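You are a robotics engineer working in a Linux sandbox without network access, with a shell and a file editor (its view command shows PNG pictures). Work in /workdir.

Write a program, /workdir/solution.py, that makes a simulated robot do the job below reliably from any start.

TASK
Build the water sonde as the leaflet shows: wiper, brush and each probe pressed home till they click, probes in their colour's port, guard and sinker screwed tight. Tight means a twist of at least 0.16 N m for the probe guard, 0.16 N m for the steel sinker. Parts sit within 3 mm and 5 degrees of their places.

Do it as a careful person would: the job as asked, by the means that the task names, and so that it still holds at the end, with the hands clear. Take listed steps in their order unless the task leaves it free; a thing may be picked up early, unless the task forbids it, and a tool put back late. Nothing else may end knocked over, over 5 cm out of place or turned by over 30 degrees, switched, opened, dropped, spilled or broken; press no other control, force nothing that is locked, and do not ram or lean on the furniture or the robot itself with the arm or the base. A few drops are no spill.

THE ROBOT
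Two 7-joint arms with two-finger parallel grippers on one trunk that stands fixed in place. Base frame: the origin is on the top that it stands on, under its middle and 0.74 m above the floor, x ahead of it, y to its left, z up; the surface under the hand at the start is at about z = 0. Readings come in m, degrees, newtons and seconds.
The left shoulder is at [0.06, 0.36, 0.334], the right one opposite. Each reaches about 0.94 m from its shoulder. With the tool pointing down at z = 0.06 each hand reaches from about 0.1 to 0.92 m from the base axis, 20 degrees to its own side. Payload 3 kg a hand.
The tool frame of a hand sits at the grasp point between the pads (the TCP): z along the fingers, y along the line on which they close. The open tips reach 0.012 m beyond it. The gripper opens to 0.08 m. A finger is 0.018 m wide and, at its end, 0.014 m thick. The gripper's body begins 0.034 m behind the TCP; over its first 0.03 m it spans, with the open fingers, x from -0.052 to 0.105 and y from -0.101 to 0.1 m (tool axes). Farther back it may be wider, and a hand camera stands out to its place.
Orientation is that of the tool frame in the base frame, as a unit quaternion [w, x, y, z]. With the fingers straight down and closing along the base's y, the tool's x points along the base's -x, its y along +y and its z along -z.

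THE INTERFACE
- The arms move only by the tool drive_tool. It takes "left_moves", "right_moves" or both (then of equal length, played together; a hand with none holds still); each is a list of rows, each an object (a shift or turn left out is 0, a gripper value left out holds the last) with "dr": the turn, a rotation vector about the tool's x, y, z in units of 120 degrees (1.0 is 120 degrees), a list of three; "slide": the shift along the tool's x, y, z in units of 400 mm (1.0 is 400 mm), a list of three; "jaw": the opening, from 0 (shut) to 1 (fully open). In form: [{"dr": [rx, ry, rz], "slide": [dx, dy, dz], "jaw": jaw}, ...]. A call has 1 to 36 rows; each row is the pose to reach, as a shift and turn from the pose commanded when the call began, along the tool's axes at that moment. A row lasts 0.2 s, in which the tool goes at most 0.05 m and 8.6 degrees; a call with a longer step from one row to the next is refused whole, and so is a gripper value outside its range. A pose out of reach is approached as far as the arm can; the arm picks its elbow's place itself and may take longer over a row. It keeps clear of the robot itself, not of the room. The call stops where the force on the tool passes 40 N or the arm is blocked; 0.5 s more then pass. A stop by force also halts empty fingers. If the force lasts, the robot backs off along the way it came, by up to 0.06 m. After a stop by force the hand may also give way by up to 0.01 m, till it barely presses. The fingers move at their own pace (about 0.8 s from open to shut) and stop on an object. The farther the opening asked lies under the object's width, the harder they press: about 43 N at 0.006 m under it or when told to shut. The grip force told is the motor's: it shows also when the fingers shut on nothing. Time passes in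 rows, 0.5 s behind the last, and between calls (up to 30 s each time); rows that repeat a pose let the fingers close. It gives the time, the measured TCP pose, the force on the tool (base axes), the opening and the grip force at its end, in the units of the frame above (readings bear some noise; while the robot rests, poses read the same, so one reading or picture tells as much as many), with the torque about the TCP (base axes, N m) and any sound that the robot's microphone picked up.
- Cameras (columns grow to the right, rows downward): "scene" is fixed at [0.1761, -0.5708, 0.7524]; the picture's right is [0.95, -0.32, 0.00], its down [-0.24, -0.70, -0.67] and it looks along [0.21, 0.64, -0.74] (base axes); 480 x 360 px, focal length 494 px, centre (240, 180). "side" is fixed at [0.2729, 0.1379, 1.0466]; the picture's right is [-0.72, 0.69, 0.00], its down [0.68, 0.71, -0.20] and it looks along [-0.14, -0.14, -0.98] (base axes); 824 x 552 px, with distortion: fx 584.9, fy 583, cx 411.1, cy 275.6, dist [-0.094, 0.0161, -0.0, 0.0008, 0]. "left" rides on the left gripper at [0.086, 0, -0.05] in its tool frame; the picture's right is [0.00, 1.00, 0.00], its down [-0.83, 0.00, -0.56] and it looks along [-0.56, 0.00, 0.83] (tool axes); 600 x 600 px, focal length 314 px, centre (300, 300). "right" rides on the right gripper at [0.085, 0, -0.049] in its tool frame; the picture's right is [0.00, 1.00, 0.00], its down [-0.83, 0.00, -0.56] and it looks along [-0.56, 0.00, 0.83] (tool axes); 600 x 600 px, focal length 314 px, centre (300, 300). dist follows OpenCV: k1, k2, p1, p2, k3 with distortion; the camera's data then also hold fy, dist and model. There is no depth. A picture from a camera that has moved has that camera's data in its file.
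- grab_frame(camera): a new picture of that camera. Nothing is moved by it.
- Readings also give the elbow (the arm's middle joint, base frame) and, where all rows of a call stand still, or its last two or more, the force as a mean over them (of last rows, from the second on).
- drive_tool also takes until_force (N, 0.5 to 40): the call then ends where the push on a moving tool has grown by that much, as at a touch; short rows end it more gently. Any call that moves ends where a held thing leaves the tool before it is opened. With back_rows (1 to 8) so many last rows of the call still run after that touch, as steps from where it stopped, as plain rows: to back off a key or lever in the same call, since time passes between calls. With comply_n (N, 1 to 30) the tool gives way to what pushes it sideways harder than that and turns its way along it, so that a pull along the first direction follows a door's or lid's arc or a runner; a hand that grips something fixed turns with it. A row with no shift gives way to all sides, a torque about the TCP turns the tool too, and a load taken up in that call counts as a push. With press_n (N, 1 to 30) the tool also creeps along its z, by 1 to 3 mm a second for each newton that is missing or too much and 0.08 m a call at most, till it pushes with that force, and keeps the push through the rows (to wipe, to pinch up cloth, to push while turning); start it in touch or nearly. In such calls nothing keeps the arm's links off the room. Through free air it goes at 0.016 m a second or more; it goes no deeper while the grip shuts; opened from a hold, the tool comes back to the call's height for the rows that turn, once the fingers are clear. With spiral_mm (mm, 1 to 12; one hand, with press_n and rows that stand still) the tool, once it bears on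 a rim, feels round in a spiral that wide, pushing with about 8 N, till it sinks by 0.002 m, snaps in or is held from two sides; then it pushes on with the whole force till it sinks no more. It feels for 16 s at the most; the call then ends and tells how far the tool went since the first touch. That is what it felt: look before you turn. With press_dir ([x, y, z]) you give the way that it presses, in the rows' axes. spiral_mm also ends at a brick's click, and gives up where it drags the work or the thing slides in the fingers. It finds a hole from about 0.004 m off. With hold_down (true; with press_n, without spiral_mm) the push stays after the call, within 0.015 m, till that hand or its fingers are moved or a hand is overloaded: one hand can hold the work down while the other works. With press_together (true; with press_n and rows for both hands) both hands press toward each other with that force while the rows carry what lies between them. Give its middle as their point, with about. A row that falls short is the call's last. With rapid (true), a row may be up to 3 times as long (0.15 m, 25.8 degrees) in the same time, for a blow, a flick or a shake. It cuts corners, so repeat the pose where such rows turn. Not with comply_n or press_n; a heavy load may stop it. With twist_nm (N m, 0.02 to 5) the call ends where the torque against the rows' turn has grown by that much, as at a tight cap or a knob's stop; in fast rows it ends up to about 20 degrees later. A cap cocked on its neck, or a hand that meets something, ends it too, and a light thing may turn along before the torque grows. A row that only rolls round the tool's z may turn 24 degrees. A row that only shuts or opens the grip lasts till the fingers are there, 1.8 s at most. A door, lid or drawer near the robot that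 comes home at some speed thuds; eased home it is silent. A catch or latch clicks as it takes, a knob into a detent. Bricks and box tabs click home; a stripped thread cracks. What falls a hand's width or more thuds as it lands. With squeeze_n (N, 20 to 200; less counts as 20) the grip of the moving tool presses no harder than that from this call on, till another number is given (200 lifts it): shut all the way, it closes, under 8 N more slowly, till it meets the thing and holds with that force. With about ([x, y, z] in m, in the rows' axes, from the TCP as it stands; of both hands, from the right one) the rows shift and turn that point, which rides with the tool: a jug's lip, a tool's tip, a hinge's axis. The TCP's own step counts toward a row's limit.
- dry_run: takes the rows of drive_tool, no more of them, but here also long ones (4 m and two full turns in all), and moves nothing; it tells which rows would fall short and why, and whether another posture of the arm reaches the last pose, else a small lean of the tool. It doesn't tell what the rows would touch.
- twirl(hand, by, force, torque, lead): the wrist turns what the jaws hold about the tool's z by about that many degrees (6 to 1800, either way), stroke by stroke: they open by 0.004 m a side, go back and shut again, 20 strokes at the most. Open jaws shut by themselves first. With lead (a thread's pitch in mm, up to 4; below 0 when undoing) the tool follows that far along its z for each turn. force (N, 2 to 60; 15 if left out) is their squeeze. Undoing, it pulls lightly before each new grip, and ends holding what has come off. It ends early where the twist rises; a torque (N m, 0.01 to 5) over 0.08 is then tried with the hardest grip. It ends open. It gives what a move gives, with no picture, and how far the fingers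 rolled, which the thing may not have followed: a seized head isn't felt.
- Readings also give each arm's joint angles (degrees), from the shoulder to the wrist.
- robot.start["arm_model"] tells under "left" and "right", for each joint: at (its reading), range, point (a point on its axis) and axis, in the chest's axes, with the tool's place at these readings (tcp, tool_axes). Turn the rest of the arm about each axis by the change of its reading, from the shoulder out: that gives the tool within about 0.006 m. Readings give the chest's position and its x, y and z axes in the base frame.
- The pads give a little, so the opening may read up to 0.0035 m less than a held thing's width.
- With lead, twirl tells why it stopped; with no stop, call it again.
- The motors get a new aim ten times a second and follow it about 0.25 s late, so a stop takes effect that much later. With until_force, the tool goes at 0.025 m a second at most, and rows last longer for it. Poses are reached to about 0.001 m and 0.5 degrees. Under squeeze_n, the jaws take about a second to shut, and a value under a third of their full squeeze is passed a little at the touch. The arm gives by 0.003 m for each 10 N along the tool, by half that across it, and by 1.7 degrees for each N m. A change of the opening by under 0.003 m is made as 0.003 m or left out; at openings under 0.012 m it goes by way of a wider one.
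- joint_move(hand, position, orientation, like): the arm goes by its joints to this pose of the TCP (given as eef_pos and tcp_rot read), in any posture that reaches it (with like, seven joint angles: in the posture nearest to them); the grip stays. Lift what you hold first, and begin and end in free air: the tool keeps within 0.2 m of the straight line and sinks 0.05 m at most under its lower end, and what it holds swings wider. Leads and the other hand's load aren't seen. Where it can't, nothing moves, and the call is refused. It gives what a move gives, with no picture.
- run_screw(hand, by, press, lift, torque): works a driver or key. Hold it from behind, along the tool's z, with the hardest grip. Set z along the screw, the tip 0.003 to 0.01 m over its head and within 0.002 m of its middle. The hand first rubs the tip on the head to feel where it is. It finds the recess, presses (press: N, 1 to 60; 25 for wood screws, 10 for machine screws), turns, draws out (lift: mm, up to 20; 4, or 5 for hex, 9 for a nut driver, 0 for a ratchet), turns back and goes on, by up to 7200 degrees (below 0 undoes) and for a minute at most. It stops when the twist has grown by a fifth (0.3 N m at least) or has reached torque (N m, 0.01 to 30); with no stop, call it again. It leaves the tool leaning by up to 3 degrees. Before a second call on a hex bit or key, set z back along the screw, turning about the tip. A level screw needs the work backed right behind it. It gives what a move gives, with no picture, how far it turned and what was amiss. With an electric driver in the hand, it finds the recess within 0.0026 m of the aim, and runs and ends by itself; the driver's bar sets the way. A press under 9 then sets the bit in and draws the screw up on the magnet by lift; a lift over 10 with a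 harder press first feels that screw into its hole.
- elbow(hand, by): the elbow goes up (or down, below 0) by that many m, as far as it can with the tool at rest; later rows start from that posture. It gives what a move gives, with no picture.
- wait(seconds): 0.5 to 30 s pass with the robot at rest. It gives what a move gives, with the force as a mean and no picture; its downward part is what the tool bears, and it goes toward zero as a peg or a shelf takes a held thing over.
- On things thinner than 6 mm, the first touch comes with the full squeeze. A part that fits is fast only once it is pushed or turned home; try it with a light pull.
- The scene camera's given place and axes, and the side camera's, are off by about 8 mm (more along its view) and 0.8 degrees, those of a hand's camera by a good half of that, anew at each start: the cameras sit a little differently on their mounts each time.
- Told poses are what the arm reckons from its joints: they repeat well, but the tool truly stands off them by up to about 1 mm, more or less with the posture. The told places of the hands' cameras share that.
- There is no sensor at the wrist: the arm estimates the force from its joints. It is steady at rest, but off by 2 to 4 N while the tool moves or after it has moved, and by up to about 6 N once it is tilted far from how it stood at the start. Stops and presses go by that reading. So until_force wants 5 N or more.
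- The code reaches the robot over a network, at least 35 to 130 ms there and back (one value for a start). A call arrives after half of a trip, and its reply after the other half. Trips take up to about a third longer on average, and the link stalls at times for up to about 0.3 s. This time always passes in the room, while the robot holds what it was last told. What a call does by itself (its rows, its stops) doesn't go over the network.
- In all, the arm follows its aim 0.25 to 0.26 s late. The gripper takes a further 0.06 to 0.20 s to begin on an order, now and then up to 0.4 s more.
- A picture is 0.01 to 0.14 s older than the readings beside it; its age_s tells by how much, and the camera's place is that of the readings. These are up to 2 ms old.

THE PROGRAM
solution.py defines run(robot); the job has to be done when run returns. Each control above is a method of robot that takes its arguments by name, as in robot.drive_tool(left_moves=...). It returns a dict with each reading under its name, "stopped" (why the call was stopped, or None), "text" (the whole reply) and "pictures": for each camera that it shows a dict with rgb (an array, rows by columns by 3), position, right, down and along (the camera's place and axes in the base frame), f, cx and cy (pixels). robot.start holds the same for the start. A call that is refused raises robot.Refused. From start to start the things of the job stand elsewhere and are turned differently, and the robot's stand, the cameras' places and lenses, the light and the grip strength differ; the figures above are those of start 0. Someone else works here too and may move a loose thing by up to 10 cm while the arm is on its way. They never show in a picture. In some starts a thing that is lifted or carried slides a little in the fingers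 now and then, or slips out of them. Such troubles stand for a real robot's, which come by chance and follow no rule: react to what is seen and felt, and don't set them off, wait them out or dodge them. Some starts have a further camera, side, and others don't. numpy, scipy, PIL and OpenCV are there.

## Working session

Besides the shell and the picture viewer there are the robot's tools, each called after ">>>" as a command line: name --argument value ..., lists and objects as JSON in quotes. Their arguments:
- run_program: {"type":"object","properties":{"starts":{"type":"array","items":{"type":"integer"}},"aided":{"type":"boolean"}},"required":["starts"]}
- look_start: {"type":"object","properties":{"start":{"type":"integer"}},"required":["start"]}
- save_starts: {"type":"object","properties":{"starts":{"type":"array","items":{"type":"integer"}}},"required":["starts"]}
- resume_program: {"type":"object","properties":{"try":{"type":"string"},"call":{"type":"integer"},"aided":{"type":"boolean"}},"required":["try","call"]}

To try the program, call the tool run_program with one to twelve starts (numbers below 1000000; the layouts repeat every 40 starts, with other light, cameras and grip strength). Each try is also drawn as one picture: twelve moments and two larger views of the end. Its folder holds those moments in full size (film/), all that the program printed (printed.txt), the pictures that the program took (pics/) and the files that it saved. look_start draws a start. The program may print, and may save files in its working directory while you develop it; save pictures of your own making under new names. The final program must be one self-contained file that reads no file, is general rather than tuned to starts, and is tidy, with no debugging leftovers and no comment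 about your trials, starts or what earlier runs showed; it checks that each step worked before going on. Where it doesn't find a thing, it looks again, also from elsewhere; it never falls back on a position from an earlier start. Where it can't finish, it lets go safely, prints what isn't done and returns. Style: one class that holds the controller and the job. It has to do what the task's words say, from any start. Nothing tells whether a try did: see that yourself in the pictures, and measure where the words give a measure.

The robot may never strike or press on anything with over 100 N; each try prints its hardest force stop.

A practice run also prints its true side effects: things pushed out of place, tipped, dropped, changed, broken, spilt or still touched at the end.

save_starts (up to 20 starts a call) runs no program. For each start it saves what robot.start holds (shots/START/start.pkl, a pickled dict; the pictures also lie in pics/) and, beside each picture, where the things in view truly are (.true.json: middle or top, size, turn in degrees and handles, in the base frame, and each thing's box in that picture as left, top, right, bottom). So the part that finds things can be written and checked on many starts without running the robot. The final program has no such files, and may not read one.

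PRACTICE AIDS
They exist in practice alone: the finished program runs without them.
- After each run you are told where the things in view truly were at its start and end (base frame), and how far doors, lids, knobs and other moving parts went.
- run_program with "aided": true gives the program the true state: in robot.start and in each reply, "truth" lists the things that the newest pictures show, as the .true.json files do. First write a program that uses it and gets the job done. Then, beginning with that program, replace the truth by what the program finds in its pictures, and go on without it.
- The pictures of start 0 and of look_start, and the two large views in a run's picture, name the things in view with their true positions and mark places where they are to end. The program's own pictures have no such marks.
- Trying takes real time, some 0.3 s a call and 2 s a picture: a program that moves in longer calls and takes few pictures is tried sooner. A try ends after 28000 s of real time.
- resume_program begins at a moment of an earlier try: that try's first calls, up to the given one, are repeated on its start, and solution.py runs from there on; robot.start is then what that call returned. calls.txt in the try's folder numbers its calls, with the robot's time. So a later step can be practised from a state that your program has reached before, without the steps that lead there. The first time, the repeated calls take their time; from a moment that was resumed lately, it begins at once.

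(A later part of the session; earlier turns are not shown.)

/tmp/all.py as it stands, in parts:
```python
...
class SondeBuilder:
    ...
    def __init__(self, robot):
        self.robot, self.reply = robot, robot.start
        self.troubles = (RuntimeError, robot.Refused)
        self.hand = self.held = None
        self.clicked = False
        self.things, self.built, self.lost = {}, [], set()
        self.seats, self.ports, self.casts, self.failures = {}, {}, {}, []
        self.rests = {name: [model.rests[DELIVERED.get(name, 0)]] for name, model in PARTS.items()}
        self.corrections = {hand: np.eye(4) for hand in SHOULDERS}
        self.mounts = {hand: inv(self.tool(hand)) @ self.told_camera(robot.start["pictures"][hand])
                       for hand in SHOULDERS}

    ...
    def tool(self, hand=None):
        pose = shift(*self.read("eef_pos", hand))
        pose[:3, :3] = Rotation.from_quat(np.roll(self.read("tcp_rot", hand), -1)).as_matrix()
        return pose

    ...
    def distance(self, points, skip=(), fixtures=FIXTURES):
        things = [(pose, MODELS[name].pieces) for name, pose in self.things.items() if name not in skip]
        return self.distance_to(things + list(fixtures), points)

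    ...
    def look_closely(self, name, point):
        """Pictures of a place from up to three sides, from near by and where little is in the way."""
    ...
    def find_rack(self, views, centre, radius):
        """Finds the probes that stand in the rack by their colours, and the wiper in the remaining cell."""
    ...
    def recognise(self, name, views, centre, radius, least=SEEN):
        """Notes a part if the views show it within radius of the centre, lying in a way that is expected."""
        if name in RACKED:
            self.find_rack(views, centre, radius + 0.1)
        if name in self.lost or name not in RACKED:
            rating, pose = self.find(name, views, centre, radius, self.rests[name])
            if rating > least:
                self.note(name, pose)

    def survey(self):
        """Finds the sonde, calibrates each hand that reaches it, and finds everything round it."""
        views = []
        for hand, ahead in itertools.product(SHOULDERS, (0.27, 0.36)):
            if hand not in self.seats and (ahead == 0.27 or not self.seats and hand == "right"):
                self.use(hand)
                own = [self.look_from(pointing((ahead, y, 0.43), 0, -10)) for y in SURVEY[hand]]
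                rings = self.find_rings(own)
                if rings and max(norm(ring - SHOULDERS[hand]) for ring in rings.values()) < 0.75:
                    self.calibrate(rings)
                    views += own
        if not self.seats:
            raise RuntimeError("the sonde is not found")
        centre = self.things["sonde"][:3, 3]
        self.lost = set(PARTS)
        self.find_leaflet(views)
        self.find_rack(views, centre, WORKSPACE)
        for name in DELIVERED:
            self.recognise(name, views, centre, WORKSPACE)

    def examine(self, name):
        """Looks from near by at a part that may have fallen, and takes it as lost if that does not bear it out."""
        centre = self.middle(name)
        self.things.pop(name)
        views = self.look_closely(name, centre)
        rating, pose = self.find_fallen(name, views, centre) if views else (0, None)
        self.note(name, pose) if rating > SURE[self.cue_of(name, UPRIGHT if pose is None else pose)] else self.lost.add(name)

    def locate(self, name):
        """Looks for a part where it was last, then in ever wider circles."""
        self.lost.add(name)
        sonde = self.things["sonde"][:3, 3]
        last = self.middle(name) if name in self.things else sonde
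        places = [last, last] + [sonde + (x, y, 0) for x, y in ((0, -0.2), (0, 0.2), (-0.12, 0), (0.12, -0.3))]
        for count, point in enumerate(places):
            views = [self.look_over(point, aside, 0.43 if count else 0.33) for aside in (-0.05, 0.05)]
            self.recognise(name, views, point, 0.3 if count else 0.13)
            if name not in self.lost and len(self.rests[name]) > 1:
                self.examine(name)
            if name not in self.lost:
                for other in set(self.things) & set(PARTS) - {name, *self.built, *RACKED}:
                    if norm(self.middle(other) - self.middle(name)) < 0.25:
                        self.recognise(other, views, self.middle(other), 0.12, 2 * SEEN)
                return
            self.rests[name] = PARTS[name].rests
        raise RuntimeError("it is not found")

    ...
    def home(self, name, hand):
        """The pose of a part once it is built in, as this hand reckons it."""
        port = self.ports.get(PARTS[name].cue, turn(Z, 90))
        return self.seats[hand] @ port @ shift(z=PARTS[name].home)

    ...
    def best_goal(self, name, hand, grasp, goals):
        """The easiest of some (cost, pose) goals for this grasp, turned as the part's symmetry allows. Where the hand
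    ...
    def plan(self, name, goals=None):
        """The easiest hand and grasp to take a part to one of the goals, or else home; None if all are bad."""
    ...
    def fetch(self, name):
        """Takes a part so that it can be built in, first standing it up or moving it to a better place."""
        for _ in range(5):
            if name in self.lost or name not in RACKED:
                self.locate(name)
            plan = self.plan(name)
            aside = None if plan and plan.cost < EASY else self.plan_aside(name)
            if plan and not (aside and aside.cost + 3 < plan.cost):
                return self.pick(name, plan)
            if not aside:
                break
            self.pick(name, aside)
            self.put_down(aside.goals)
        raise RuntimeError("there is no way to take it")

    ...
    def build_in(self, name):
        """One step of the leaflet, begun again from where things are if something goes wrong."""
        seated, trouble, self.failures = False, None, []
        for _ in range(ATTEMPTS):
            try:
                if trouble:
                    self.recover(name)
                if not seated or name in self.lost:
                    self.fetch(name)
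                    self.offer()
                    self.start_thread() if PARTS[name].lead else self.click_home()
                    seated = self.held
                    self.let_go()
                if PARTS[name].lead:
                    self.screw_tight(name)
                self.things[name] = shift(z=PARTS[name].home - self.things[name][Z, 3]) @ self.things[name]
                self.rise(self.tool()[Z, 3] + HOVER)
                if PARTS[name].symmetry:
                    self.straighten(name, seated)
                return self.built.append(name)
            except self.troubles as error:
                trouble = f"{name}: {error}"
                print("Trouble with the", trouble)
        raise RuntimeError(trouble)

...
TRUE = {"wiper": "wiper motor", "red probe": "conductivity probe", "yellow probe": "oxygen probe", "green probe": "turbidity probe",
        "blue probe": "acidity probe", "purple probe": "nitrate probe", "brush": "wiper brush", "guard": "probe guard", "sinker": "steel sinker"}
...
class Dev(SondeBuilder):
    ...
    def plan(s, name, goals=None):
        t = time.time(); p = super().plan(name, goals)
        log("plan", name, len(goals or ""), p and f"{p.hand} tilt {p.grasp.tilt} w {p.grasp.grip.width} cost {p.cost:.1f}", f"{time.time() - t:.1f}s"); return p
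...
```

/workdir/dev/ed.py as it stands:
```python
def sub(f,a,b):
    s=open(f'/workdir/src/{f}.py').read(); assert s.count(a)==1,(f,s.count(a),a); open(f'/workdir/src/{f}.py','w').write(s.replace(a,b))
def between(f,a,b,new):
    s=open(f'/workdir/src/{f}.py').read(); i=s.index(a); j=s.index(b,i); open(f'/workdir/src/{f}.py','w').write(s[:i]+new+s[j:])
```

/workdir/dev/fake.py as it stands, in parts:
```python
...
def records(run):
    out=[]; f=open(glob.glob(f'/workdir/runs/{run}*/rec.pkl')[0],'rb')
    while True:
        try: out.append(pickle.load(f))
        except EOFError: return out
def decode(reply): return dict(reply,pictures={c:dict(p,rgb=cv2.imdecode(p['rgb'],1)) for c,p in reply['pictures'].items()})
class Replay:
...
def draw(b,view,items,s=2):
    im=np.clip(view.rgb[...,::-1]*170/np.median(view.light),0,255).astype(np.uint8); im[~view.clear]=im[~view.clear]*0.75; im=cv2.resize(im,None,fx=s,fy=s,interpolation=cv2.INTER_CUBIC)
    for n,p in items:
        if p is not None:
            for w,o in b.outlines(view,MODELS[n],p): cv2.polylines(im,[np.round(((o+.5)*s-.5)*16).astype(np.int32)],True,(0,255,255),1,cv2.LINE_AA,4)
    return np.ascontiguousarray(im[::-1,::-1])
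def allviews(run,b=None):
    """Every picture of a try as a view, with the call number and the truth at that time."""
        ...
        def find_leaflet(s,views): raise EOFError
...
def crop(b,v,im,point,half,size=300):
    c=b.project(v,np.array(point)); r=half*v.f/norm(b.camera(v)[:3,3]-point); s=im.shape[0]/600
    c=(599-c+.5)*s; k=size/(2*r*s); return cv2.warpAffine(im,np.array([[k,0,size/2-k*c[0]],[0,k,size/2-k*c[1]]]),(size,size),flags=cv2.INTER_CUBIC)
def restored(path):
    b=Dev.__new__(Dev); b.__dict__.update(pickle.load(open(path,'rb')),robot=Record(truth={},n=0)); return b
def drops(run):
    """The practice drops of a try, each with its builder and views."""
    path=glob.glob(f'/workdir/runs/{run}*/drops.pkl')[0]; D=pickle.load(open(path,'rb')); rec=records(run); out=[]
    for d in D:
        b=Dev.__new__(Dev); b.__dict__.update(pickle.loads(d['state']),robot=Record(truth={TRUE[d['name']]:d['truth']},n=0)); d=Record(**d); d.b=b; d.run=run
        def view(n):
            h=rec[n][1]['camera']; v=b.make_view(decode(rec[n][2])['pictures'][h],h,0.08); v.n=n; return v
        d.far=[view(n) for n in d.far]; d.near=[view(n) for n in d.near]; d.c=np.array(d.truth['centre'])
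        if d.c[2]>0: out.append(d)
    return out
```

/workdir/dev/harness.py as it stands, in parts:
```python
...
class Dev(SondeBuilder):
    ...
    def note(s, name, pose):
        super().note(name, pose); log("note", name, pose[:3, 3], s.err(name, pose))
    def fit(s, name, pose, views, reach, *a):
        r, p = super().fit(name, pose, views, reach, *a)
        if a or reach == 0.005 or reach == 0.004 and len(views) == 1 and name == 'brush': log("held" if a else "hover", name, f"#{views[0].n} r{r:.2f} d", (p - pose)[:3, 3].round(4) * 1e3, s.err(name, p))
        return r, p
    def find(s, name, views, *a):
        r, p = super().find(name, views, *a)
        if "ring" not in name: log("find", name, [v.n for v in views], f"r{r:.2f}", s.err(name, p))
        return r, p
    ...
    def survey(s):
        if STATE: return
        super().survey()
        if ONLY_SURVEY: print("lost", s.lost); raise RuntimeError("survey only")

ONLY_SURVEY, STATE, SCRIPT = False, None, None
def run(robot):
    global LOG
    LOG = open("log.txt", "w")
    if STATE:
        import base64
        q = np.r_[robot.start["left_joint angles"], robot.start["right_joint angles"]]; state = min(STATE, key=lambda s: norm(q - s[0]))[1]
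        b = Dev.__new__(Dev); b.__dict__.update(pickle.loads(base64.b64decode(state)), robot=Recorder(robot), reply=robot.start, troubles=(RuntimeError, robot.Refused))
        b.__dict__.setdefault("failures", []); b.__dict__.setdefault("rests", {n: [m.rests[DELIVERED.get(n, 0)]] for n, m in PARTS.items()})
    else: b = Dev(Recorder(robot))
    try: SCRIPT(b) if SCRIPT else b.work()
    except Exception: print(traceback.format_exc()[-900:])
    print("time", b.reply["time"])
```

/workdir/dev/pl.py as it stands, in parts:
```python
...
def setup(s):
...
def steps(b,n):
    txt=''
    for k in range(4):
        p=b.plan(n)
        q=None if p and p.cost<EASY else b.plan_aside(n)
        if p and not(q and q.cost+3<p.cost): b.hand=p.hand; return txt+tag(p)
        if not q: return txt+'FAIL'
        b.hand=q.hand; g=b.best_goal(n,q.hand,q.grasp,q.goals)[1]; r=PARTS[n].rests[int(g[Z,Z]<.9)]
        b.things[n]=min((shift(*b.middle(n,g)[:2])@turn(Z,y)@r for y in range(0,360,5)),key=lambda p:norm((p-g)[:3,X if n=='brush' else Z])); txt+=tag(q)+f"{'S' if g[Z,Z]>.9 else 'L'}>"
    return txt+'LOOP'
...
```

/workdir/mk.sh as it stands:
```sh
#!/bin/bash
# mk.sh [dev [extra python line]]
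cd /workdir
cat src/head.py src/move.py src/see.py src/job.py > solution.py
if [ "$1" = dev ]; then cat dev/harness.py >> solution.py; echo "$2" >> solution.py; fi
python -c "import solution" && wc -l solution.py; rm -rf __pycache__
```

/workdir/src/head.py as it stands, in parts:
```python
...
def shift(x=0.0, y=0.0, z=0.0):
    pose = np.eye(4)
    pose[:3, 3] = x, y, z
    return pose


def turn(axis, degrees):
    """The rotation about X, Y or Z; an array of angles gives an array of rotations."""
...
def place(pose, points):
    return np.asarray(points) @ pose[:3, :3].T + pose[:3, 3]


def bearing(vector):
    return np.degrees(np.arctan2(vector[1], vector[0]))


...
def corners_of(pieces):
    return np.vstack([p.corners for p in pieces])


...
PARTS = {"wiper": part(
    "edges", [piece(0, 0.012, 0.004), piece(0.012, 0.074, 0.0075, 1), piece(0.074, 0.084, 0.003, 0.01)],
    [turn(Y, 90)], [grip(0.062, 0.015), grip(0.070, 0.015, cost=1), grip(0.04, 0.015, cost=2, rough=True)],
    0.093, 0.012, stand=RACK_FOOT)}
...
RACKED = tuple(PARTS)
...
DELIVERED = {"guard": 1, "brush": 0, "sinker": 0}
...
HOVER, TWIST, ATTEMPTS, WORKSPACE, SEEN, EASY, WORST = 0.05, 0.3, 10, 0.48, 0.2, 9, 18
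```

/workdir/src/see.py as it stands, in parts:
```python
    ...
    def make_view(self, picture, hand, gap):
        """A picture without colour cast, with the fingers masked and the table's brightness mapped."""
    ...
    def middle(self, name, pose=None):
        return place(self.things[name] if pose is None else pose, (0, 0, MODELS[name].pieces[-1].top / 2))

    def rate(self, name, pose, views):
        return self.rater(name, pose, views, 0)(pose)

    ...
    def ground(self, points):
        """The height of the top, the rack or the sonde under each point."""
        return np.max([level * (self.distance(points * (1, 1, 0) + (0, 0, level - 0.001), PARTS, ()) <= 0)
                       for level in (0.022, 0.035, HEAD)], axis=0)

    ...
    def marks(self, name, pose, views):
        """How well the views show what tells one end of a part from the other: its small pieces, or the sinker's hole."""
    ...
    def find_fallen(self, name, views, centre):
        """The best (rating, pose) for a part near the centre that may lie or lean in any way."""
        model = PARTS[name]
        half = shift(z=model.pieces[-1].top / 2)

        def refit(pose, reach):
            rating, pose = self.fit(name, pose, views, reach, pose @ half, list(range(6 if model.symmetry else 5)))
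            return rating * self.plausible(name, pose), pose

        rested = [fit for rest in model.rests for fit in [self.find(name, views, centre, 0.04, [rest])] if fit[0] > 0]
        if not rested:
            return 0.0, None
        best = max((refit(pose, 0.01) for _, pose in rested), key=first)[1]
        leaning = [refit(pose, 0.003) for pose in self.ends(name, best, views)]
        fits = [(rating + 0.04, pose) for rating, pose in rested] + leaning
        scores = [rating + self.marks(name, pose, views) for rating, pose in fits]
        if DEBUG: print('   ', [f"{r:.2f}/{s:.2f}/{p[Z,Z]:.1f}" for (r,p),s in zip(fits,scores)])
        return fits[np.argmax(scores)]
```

```bash
cd /workdir/dev && cat > /tmp/e.py <<'EOF'
from ed import *
between('job','    def examine(self, name):','    def locate(self, name):','''    def examine(self, name):
        """Looks from near by at a part that may have fallen, and takes it as lost if that does not bear it out."""
        views = self.look_closely(name, self.middle(name))
        rating, pose = self.find_fallen(name, views, self.middle(name))
        self.lost.add(name)
        if rating > 1.5 * SEEN:
            self.note(name, pose)

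''')
between('job','        if name in RACKED:\n            self.find_rack','    def survey(self):','''        if name in RACKED:
            self.find_rack(views, centre, radius + 0.1)
            if name not in self.lost:
                least = self.rate(name, self.things[name], views) + 0.05
        rating, pose = self.find(name, views, centre, radius, self.rests[name])
        if rating > least:
            self.note(name, pose)

''')
sub('see','''        rested = [fit for rest in model.rests for fit in [self.find(name, views, centre, 0.04, [rest])] if fit[0] > 0]
''','''        rested = [self.find(name, views, centre, 0.04, [rest]) for rest in model.rests if views]
        rested = [fit for fit in rested if fit[0] > 0]
''')
sub('see','''        scores = [rating + self.marks(name, pose, views) for rating, pose in fits]
''','''        scores = [rating + self.marks(name, pose, views) - 0.12 * sum(axis @ pose[:3, Z] > 0.7 for axis in self.refused)
                  for rating, pose in fits]
''')
sub('see','''that may lie or lean in any way."""''','''that may lie or lean in any way.
        An end that its seat has refused before is less likely to be its foot."""''')
sub('move','self.seats, self.ports, self.casts, self.failures = {}, {}, {}, []','self.seats, self.ports, self.casts, self.failures, self.refused = {}, {}, {}, [], []')
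sub('job','seated, trouble, self.failures = False, None, []','seated, trouble, self.failures, self.refused = False, None, [], []')
sub('job','''        self.clicked = False
        for height''','''        self.clicked = False
        if self.held.origin[Z, Z] < 0.9:
            self.refused.append(self.held.origin[:3, Z])
        for height''')
EOF
PYTHONPATH=. python /tmp/e.py; sed -i 's/b.__dict__.setdefault("failures", \[\]);/b.__dict__.setdefault("failures", []); b.refused = [];/; s/^ONLY_SURVEY, STATE, SCRIPT = False, None, None/ONLY_SURVEY, STATE, SCRIPT, DEBUG = False, None, None, False/' harness.py; sed -i 's/n=0)); d=Record(\*\*d)/n=0),refused=[]); d=Record(**d)/' fake.py
cat > t8.py <<'EOF'
from pl import *
import fake
fake.LOG=open('/dev/null','w')
# lying probes at random places in the true layouts
rng=np.random.default_rng(int(sys.argv[1]))
for k in range(int(sys.argv[2])):
    s=rng.integers(40); b=setup(s); n=RACKED[rng.integers(6)] if len(sys.argv)<4 else sys.argv[3]; start=b.things[n][:3,3]
    for o in PARTS:
        if o==n: break
        b.things[o]=b.home(o,list(b.seats)[0]); b.built.append(o)
    rest=PARTS[n].rests[rng.integers(1,len(PARTS[n].rests))]; b.things.pop(n)
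    while True:
        c=start+rng.uniform(0,1)*(b.things['sonde'][:3,3]-start)+rng.normal(0,0.06,3); p=shift(*c[:2])@turn(Z,rng.uniform(0,360))@rest
        p=shift(z=b.ground(c[None])[0])@p if n in RACKED else p
        if b.distance(place(shift(z=0.001)@p,corners_of(PARTS[n].pieces))).min()>0 and p[Z,3]<0.04+0.1*(n=='guard') and c[0]>0.05: break
    b.things[n]=p; t0=time.time(); room=b.distance(place(p,corners_of(PARTS[n].pieces))+[0,0,0.002],(n,)).min()
    print(s,n,b.middle(n).round(3),round(p[Z,Z],1),round(bearing(p[:2,Z])),f'room {room:.3f}',steps(b,n),f'{time.time()-t0:.0f}s',flush=True)
EOF
(timeout 500 python t8.py 1 20 > /tmp/o1 & timeout 500 python t8.py 2 20 > /tmp/o2; wait); cat /tmp/o1 /tmp/o2
```

```text
18 green probe [0.227 0.103 0.007] 0.0 163 room 0.019 r55:8 1s
39 wiper [ 0.285 -0.11   0.007] 0.0 -165 room 0.014 FAIL 1s
36 red probe [0.285 0.299 0.007] 0.0 -80 room 0.023 r92:4L>r45:7 4s
14 green probe [ 0.244 -0.313  0.007] 0.0 170 room 0.010 rx-110:9L>r-67:8 4s
24 red probe [0.306 0.243 0.029] 0.0 101 room 0.002 FAIL 3s
18 red probe [0.199 0.017 0.007] 0.0 88 room 0.024 FAIL 2s
27 blue probe [0.142 0.175 0.029] 0.0 59 room 0.002 FAIL 3s
5 yellow probe [0.318 0.159 0.007] 0.0 131 room 0.014 rx92:6L>r45:5 2s
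11 yellow probe [0.217 0.118 0.007] 0.0 -172 room 0.043 r55:8 1s
21 red probe [0.267 0.153 0.029] 0.0 -179 room 0.002 r-92:4L>r45:8 6s
0 wiper [0.201 0.133 0.029] 0.0 -143 room 0.002 FAIL 3s
10 red probe [0.199 0.15  0.007] 0.0 56 room 0.008 FAIL 2s
26 green probe [0.24  0.104 0.029] 0.0 17 room 0.002 FAIL 3s
17 red probe [0.254 0.118 0.029] 0.0 -17 room 0.002 FAIL 3s
8 blue probe [0.161 0.106 0.007] 0.0 43 room 0.037 r-92:4L>l80:4L>l80:3L>l80:3L>LOOP 20s
25 yellow probe [0.211 0.081 0.029] 0.0 104 room 0.002 r-92:10L>r45:5 6s
25 wiper [0.192 0.027 0.007] 0.0 -133 room 0.008 r-110:4L>r45:5 2s
21 green probe [0.327 0.164 0.029] 0.0 -119 room 0.002 FAIL 3s
20 blue probe [0.319 0.057 0.007] 0.0 -128 room 0.022 r-92:8L>r-80:3L>r-80:3L>r-80:3L>LOOP 15s
38 purple probe [0.307 0.292 0.029] 0.0 100 room 0.002 lx-92:9L>r45:8 7s
33 red probe [ 0.137 -0.071  0.007] 0.0 -98 room 0.066 l-92:4L>r45:8 5s
39 red probe [0.159 0.154 0.029] 0.0 54 room 0.001 FAIL 3s
29 yellow probe [0.221 0.021 0.029] 0.0 -39 room 0.002 r92:17L>r45:5 4s
35 blue probe [0.3   0.222 0.029] 0.0 179 room 0.002 FAIL 3s
3 blue probe [0.282 0.195 0.029] 0.0 14 room 0.002 FAIL 3s
20 blue probe [0.311 0.101 0.029] 0.0 -9 room 0.002 r67:8L>r-80:3L>r-80:3L>r-80:3L>LOOP 20s
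31 green probe [0.159 0.063 0.007] 0.0 36 room 0.027 rx-92:5L>r45:6 3s
11 yellow probe [0.408 0.103 0.007] 0.0 -90 room 0.015 rx-80:8L>r45:6 3s
2 green probe [ 0.159 -0.023  0.007] 0.0 -8 room 0.035 l80:5L>l45:7 4s
32 green probe [0.211 0.099 0.029] 0.0 161 room 0.002 FAIL 3s
23 blue probe [0.343 0.005 0.007] 0.0 -159 room 0.007 r92:6L>r45:8 4s
4 blue probe [0.201 0.083 0.007] 0.0 88 room 0.023 r45:9 2s
17 green probe [0.166 0.144 0.007] 0.0 -148 room 0.009 r-92:3L>l55:9 5s
21 green probe [0.264 0.201 0.029] 0.0 -126 room 0.002 FAIL 3s
2 purple probe [0.25  0.069 0.007] 0.0 -31 room 0.002 r-92:2L>r45:7 5s
8 blue probe [0.226 0.269 0.029] 0.0 -39 room 0.002 FAIL 3s
35 red probe [0.149 0.167 0.007] 0.0 65 room 0.036 rx-92:7L>l45:8 4s
37 blue probe [0.43  0.049 0.007] 0.0 157 room 0.014 r-92:3L>r45:9 6s
16 red probe [0.304 0.134 0.007] 0.0 54 room 0.015 r92:5L>l45:7 4s
20 wiper [0.399 0.042 0.007] 0.0 -24 room 0.021 r-110:6L>l55:8 3s
```

```bash
cd /workdir/dev && cat > t5.py <<'EOF'
from pl import *
import fake
for s in (8,20,0,9,14,6):
  for n in RACKED:
    b=setup(s)
    for o in PARTS:
        if o==n: break
        b.things[o]=b.home(o,list(b.seats)[0]); b.built.append(o)
    b.things.pop(n); out=[]
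    for tilt in (0,35,45,55,-35,-45,-55):
        best=[]
        for hold in PARTS[n].grips[:2]:
            g=Record(pose=shift(*hold.point)@turn(Y,180-tilt),grip=hold)
            best+=[b.best_goal(n,h,g,[(0,b.home(n,h))])[0] for h in b.seats]
        out.append(f'{min(best):.0f}')
    print(s,b.things['sonde'][:2,3],n,out)
EOF
python t5.py
```

```text
8 [0.29 0.  ] wiper ['0', '0', '0', '1', '0', '0', '1']
8 [0.29 0.  ] red probe ['1', '2', '2', '2', '1', '1', '2']
8 [0.29 0.  ] yellow probe ['1', '2', '2', '2', '2', '2', '2']
8 [0.29 0.  ] green probe ['1', '2', '2', '2', '2', '2', '2']
8 [0.29 0.  ] blue probe ['1', '3', '6', '6', '2', '3', '3']
8 [0.29 0.  ] purple probe ['3', '7', '6', '6', '7', '6', '6']
20 [ 0.29 -0.1 ] wiper ['0', '0', '0', '0', '0', '0', '0']
20 [ 0.29 -0.1 ] red probe ['1', '2', '2', '2', '2', '2', '2']
20 [ 0.29 -0.1 ] yellow probe ['1', '2', '2', '2', '2', '2', '2']
20 [ 0.29 -0.1 ] green probe ['1', '2', '2', '2', '2', '2', '2']
20 [ 0.29 -0.1 ] blue probe ['1', '3', '6', '20', '3', '4', '20']
20 [ 0.29 -0.1 ] purple probe ['3', '7', '6', '6', '7', '6', '6']
0 [0.29 0.  ] wiper ['0', '0', '0', '1', '0', '0', '1']
0 [0.29 0.  ] red probe ['1', '2', '2', '2', '1', '1', '2']
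0 [0.29 0.  ] yellow probe ['1', '2', '2', '2', '2', '2', '2']
0 [0.29 0.  ] green probe ['1', '2', '2', '2', '2', '2', '2']
0 [0.29 0.  ] blue probe ['1', '3', '6', '6', '2', '3', '3']
0 [0.29 0.  ] purple probe ['3', '7', '6', '6', '7', '6', '6']
9 [ 0.29 -0.55] wiper ['4', '0', '0', '0', '0', '0', '0']
9 [ 0.29 -0.55] red probe ['4', '1', '2', '1', '1', '2', '1']
9 [ 0.29 -0.55] yellow probe ['3', '2', '2', '2', '2', '2', '2']
9 [ 0.29 -0.55] green probe ['4', '5', '5', '4', '3', '3', '2']
9 [ 0.29 -0.55] blue probe ['7', '3', '9', '8', '3', '9', '8']
9 [ 0.29 -0.55] purple probe ['9', '43', '44', '12', '44', '45', '10']
14 [ 0.29 -0.55] wiper ['4', '0', '0', '0', '0', '0', '0']
14 [ 0.29 -0.55] red probe ['4', '1', '2', '1', '1', '2', '1']
14 [ 0.29 -0.55] yellow probe ['3', '2', '2', '2', '2', '2', '2']
14 [ 0.29 -0.55] green probe ['4', '5', '5', '4', '3', '3', '2']
14 [ 0.29 -0.55] blue probe ['7', '3', '9', '8', '3', '9', '8']
14 [ 0.29 -0.55] purple probe ['9', '43', '44', '12', '44', '45', '10']
6 [ 0.24 -0.04] wiper ['1', '0', '0', '0', '0', '0', '0']
6 [ 0.24 -0.04] red probe ['1', '2', '2', '2', '1', '2', '2']
6 [ 0.24 -0.04] yellow probe ['1', '2', '2', '2', '2', '2', '2']
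6 [ 0.24 -0.04] green probe ['1', '2', '2', '2', '2', '2', '2']
6 [ 0.24 -0.04] blue probe ['1', '3', '7', '8', '3', '6', '8']
6 [ 0.24 -0.04] purple probe ['3', '7', '6', '6', '7', '6', '6']
```

```bash
cd /workdir/dev && cat > /tmp/e.py <<'EOF'
from ed import *
sub('job','''        for _ in range(5):
            if name in self.lost or name not in RACKED:''','''        for moves in range(5):
            if name in self.lost or name not in RACKED:''')
sub('job','plan and plan.cost < EASY else self.plan_aside','plan and plan.cost < EASY + 4 * moves else self.plan_aside')
EOF
PYTHONPATH=. python /tmp/e.py; sed -i 's/p.cost<EASY else/p.cost<EASY+4*k else/; s/for k in range(4):/for k in range(5):/' pl.py
cat > sv.py <<'EOF'
from fake import *
import fake,os,re
# offline check of the survey's perception on recorded tries
for d in sorted(sum((glob.glob(f'/workdir/runs/{a}*') for a in sys.argv[1:]),[])):
    S=sorted(glob.glob(d+'/state_*.pkl'),key=lambda p:int(re.findall(r'\d+',p)[-1]))
    if not S: continue
    N=int(re.findall(r'\d+',S[0])[-1]); b=restored(S[0]); run=d.split('/')[-1]; rec=records(run); fake.LOG=open('/dev/null','w'); V=[]
    for n,(name,kw,r) in enumerate(rec[:N+1]):
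        if isinstance(r,str): continue
        for t in r.get('truth') or []: b.robot.truth[t['name']]=t
        if name=='grab_frame' and kw['camera'] in b.seats:
            v=b.make_view(decode(r)['pictures'][kw['camera']],kw['camera'],0.08); v.n=n
            if v.tool[2,3]>0.4: V.append(v)
    b.things={'sonde':b.things['sonde']}; b.lost=set(PARTS); b.rests={n:[m.rests[DELIVERED.get(n,0)]] for n,m in PARTS.items()}; c=b.things['sonde'][:3,3]
    b.find_leaflet(V); b.find_rack(V,c,WORKSPACE)
    for n in DELIVERED: b.recognise(n,V,c,WORKSPACE)
    e=lambda n: norm(b.middle(n)-b.robot.truth[TRUE[n]]['centre'])*1e3 if n in b.things and TRUE[n] in b.robot.truth else -1
    print(run,b.lost or '',' '.join(f"{n[:2]}{e(n):.1f}" for n in PARTS),flush=True)
EOF
(python sv.py 025_start4 > /tmp/o1 & python sv.py 025_start5 022 > /tmp/o2; wait); cat /tmp/o1 /tmp/o2
```

```text
025_start41  wi2.1 re2.1 ye1.4 gr1.7 bl2.7 pu1.8 br1.3 gu1.8 si1.3
025_start42  wi1.5 re1.4 ye0.9 gr1.0 bl0.9 pu1.1 br1.3 gu1.9 si1.5
025_start43  wi0.7 re0.2 ye0.6 gr0.6 bl1.3 pu1.3 br0.7 gu1.3 si1.9
025_start45  wi0.5 re1.0 ye1.2 gr0.4 bl1.0 pu0.7 br1.1 gu1.5 si1.9
025_start46  wi2.0 re1.0 ye1.9 gr1.9 bl2.0 pu1.7 br2.1 gu1.7 si1.0
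025_start47  wi1.5 re2.0 ye1.2 gr1.8 bl1.2 pu1.7 br1.3 gu1.6 si1.2
022_start0  wi1.1 re1.8 ye0.1 gr1.7 bl0.8 pu1.4 br0.3 gu1.0 si1.2
022_start48  wi1.3 re1.4 ye0.5 gr1.5 bl0.6 pu2.4 br2.1 gu1.2 si2.9
022_start49  wi0.8 re0.6 ye0.7 gr0.6 bl0.5 pu0.4 br1.4 gu3.4 si2.0
025_start50 {'wiper', 'yellow probe'} wi-1.0 re1.2 ye-1.0 gr1.9 bl0.4 pu1.7 br1.8 gu1.6 si0.8
025_start51  wi0.3 re0.8 ye0.4 gr0.9 bl0.4 pu0.5 br1.0 gu1.0 si1.0
025_start52  wi0.2 re0.4 ye0.4 gr0.1 bl0.7 pu1.1 br1.5 gu1.3 si0.2
025_start53  wi0.3 re0.8 ye0.2 gr0.9 bl0.5 pu0.6 br0.8 gu1.5 si0.6
```

```bash
cd /workdir/dev && grep -v "^  #" ../runs/025_start50/log.txt | head -16 | cut -c1-140; cat > t5.py <<'EOF'
from fake import *
b=restored('/workdir/runs/025_start50/state_52.pkl'); b,V=allviews('025_start50',b); V=[v for v in V if v.n<52 and v.tool[2,3]>0.4 and v.hand in b.seats]
n='yellow probe'; print([(v.n,round(b.rate(n,b.things[n],[v]),2)) for v in V], b.rate(n,b.things[n],V))
cv2.imwrite('/tmp/a.png',np.hstack([crop(b,v,draw(b,v,[(n,b.things[n])],3),b.middle(n),0.12,260) for v in V]))
EOF
python t5.py
```

```text
calib left [ 0.4  1.3 -7.2] [-0.09  0.41 -0.04] sonde [0.2904 0.1013] -0.08 {'red': -108, 'yellow': -36, 'green': 36, 'blue': 180, 'purple':
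calib right [-6.2  1.9  6.1] [-0.28  0.15 -0.52] sonde [0.2891 0.0996] 0.25 {'red': -108, 'yellow': -36, 'green': 36, 'blue': 180, 'purple':
find purple probe [5, 8, 28, 31, 34] r0.57 err[-0.1 2.2 0.0] yaw 0.0 true -120.0 tilt 0
note red probe [0.2262 0.338  0.01  ] err[0.2 2.0 0.0] yaw 0.0 true -120.0 tilt 0
note green probe [0.2008 0.294  0.01  ] err[-0.2 2.0 0.0] yaw 0.0 true -120.0 tilt 0
note blue probe [0.2454 0.2689 0.01  ] err[0.4 0.9 0.0] yaw 0.0 true -120.0 tilt 0
note purple probe [0.2699 0.3132 0.01  ] err[-0.1 2.2 0.0] yaw 0.0 true -120.0 tilt 0
find guard [5, 8, 28, 31, 34] r0.69 err[-1.0 1.0 -0.5] yaw 78.8 true 161.0 tilt 90
note guard [ 0.3043 -0.1783  0.0425] err[-1.0 1.0 -0.5] yaw 78.8 true 161.0 tilt 90
find brush [5, 8, 28, 31, 34] r0.79 err[-1.4 1.2 -0.3] yaw 34.7 true -146.0 tilt 0
note brush [ 0.4786 -0.2898  0.    ] err[-1.4 1.2 -0.3] yaw 34.7 true -146.0 tilt 0
find sinker [5, 8, 28, 31, 34] r0.62 err[-0.7 0.1 0.0] yaw 0.0 true 64.0 tilt 0
note sinker [ 0.1923 -0.2169  0.    ] err[-0.7 0.1 0.0] yaw 0.0 true 64.0 tilt 0
===== wiper after call 52
find purple probe [56, 59] r0.65 err[-1.8 0.2 0.0] yaw 0.0 true -120.0 tilt 0
note red probe [0.2236 0.3355 0.01  ] err[-2.4 -0.5 0.0] yaw 0.0 true -120.0 tilt 0Traceback (most recent call last):
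  File "/workdir/dev/t5.py", line 3, in <module>
    n='yellow probe'; print([(v.n,round(b.rate(n,b.things[n],[v]),2)) for v in V], b.rate(n,b.things[n],V))
                                                 ~~~~~~~~^^^
KeyError: 'yellow probe'
```

View /tmp/a.png

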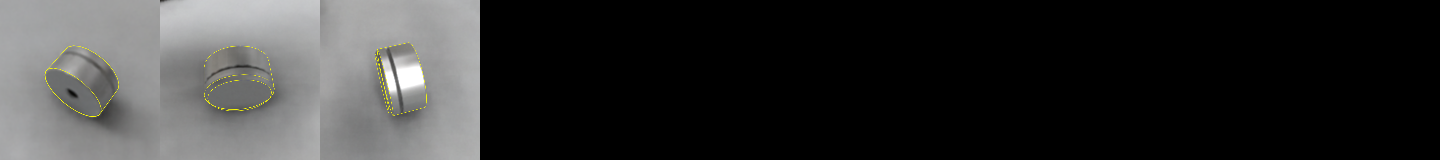

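```bash
cd /workdir && ./mk.sh dev
```

```text
1407 solution.py
```

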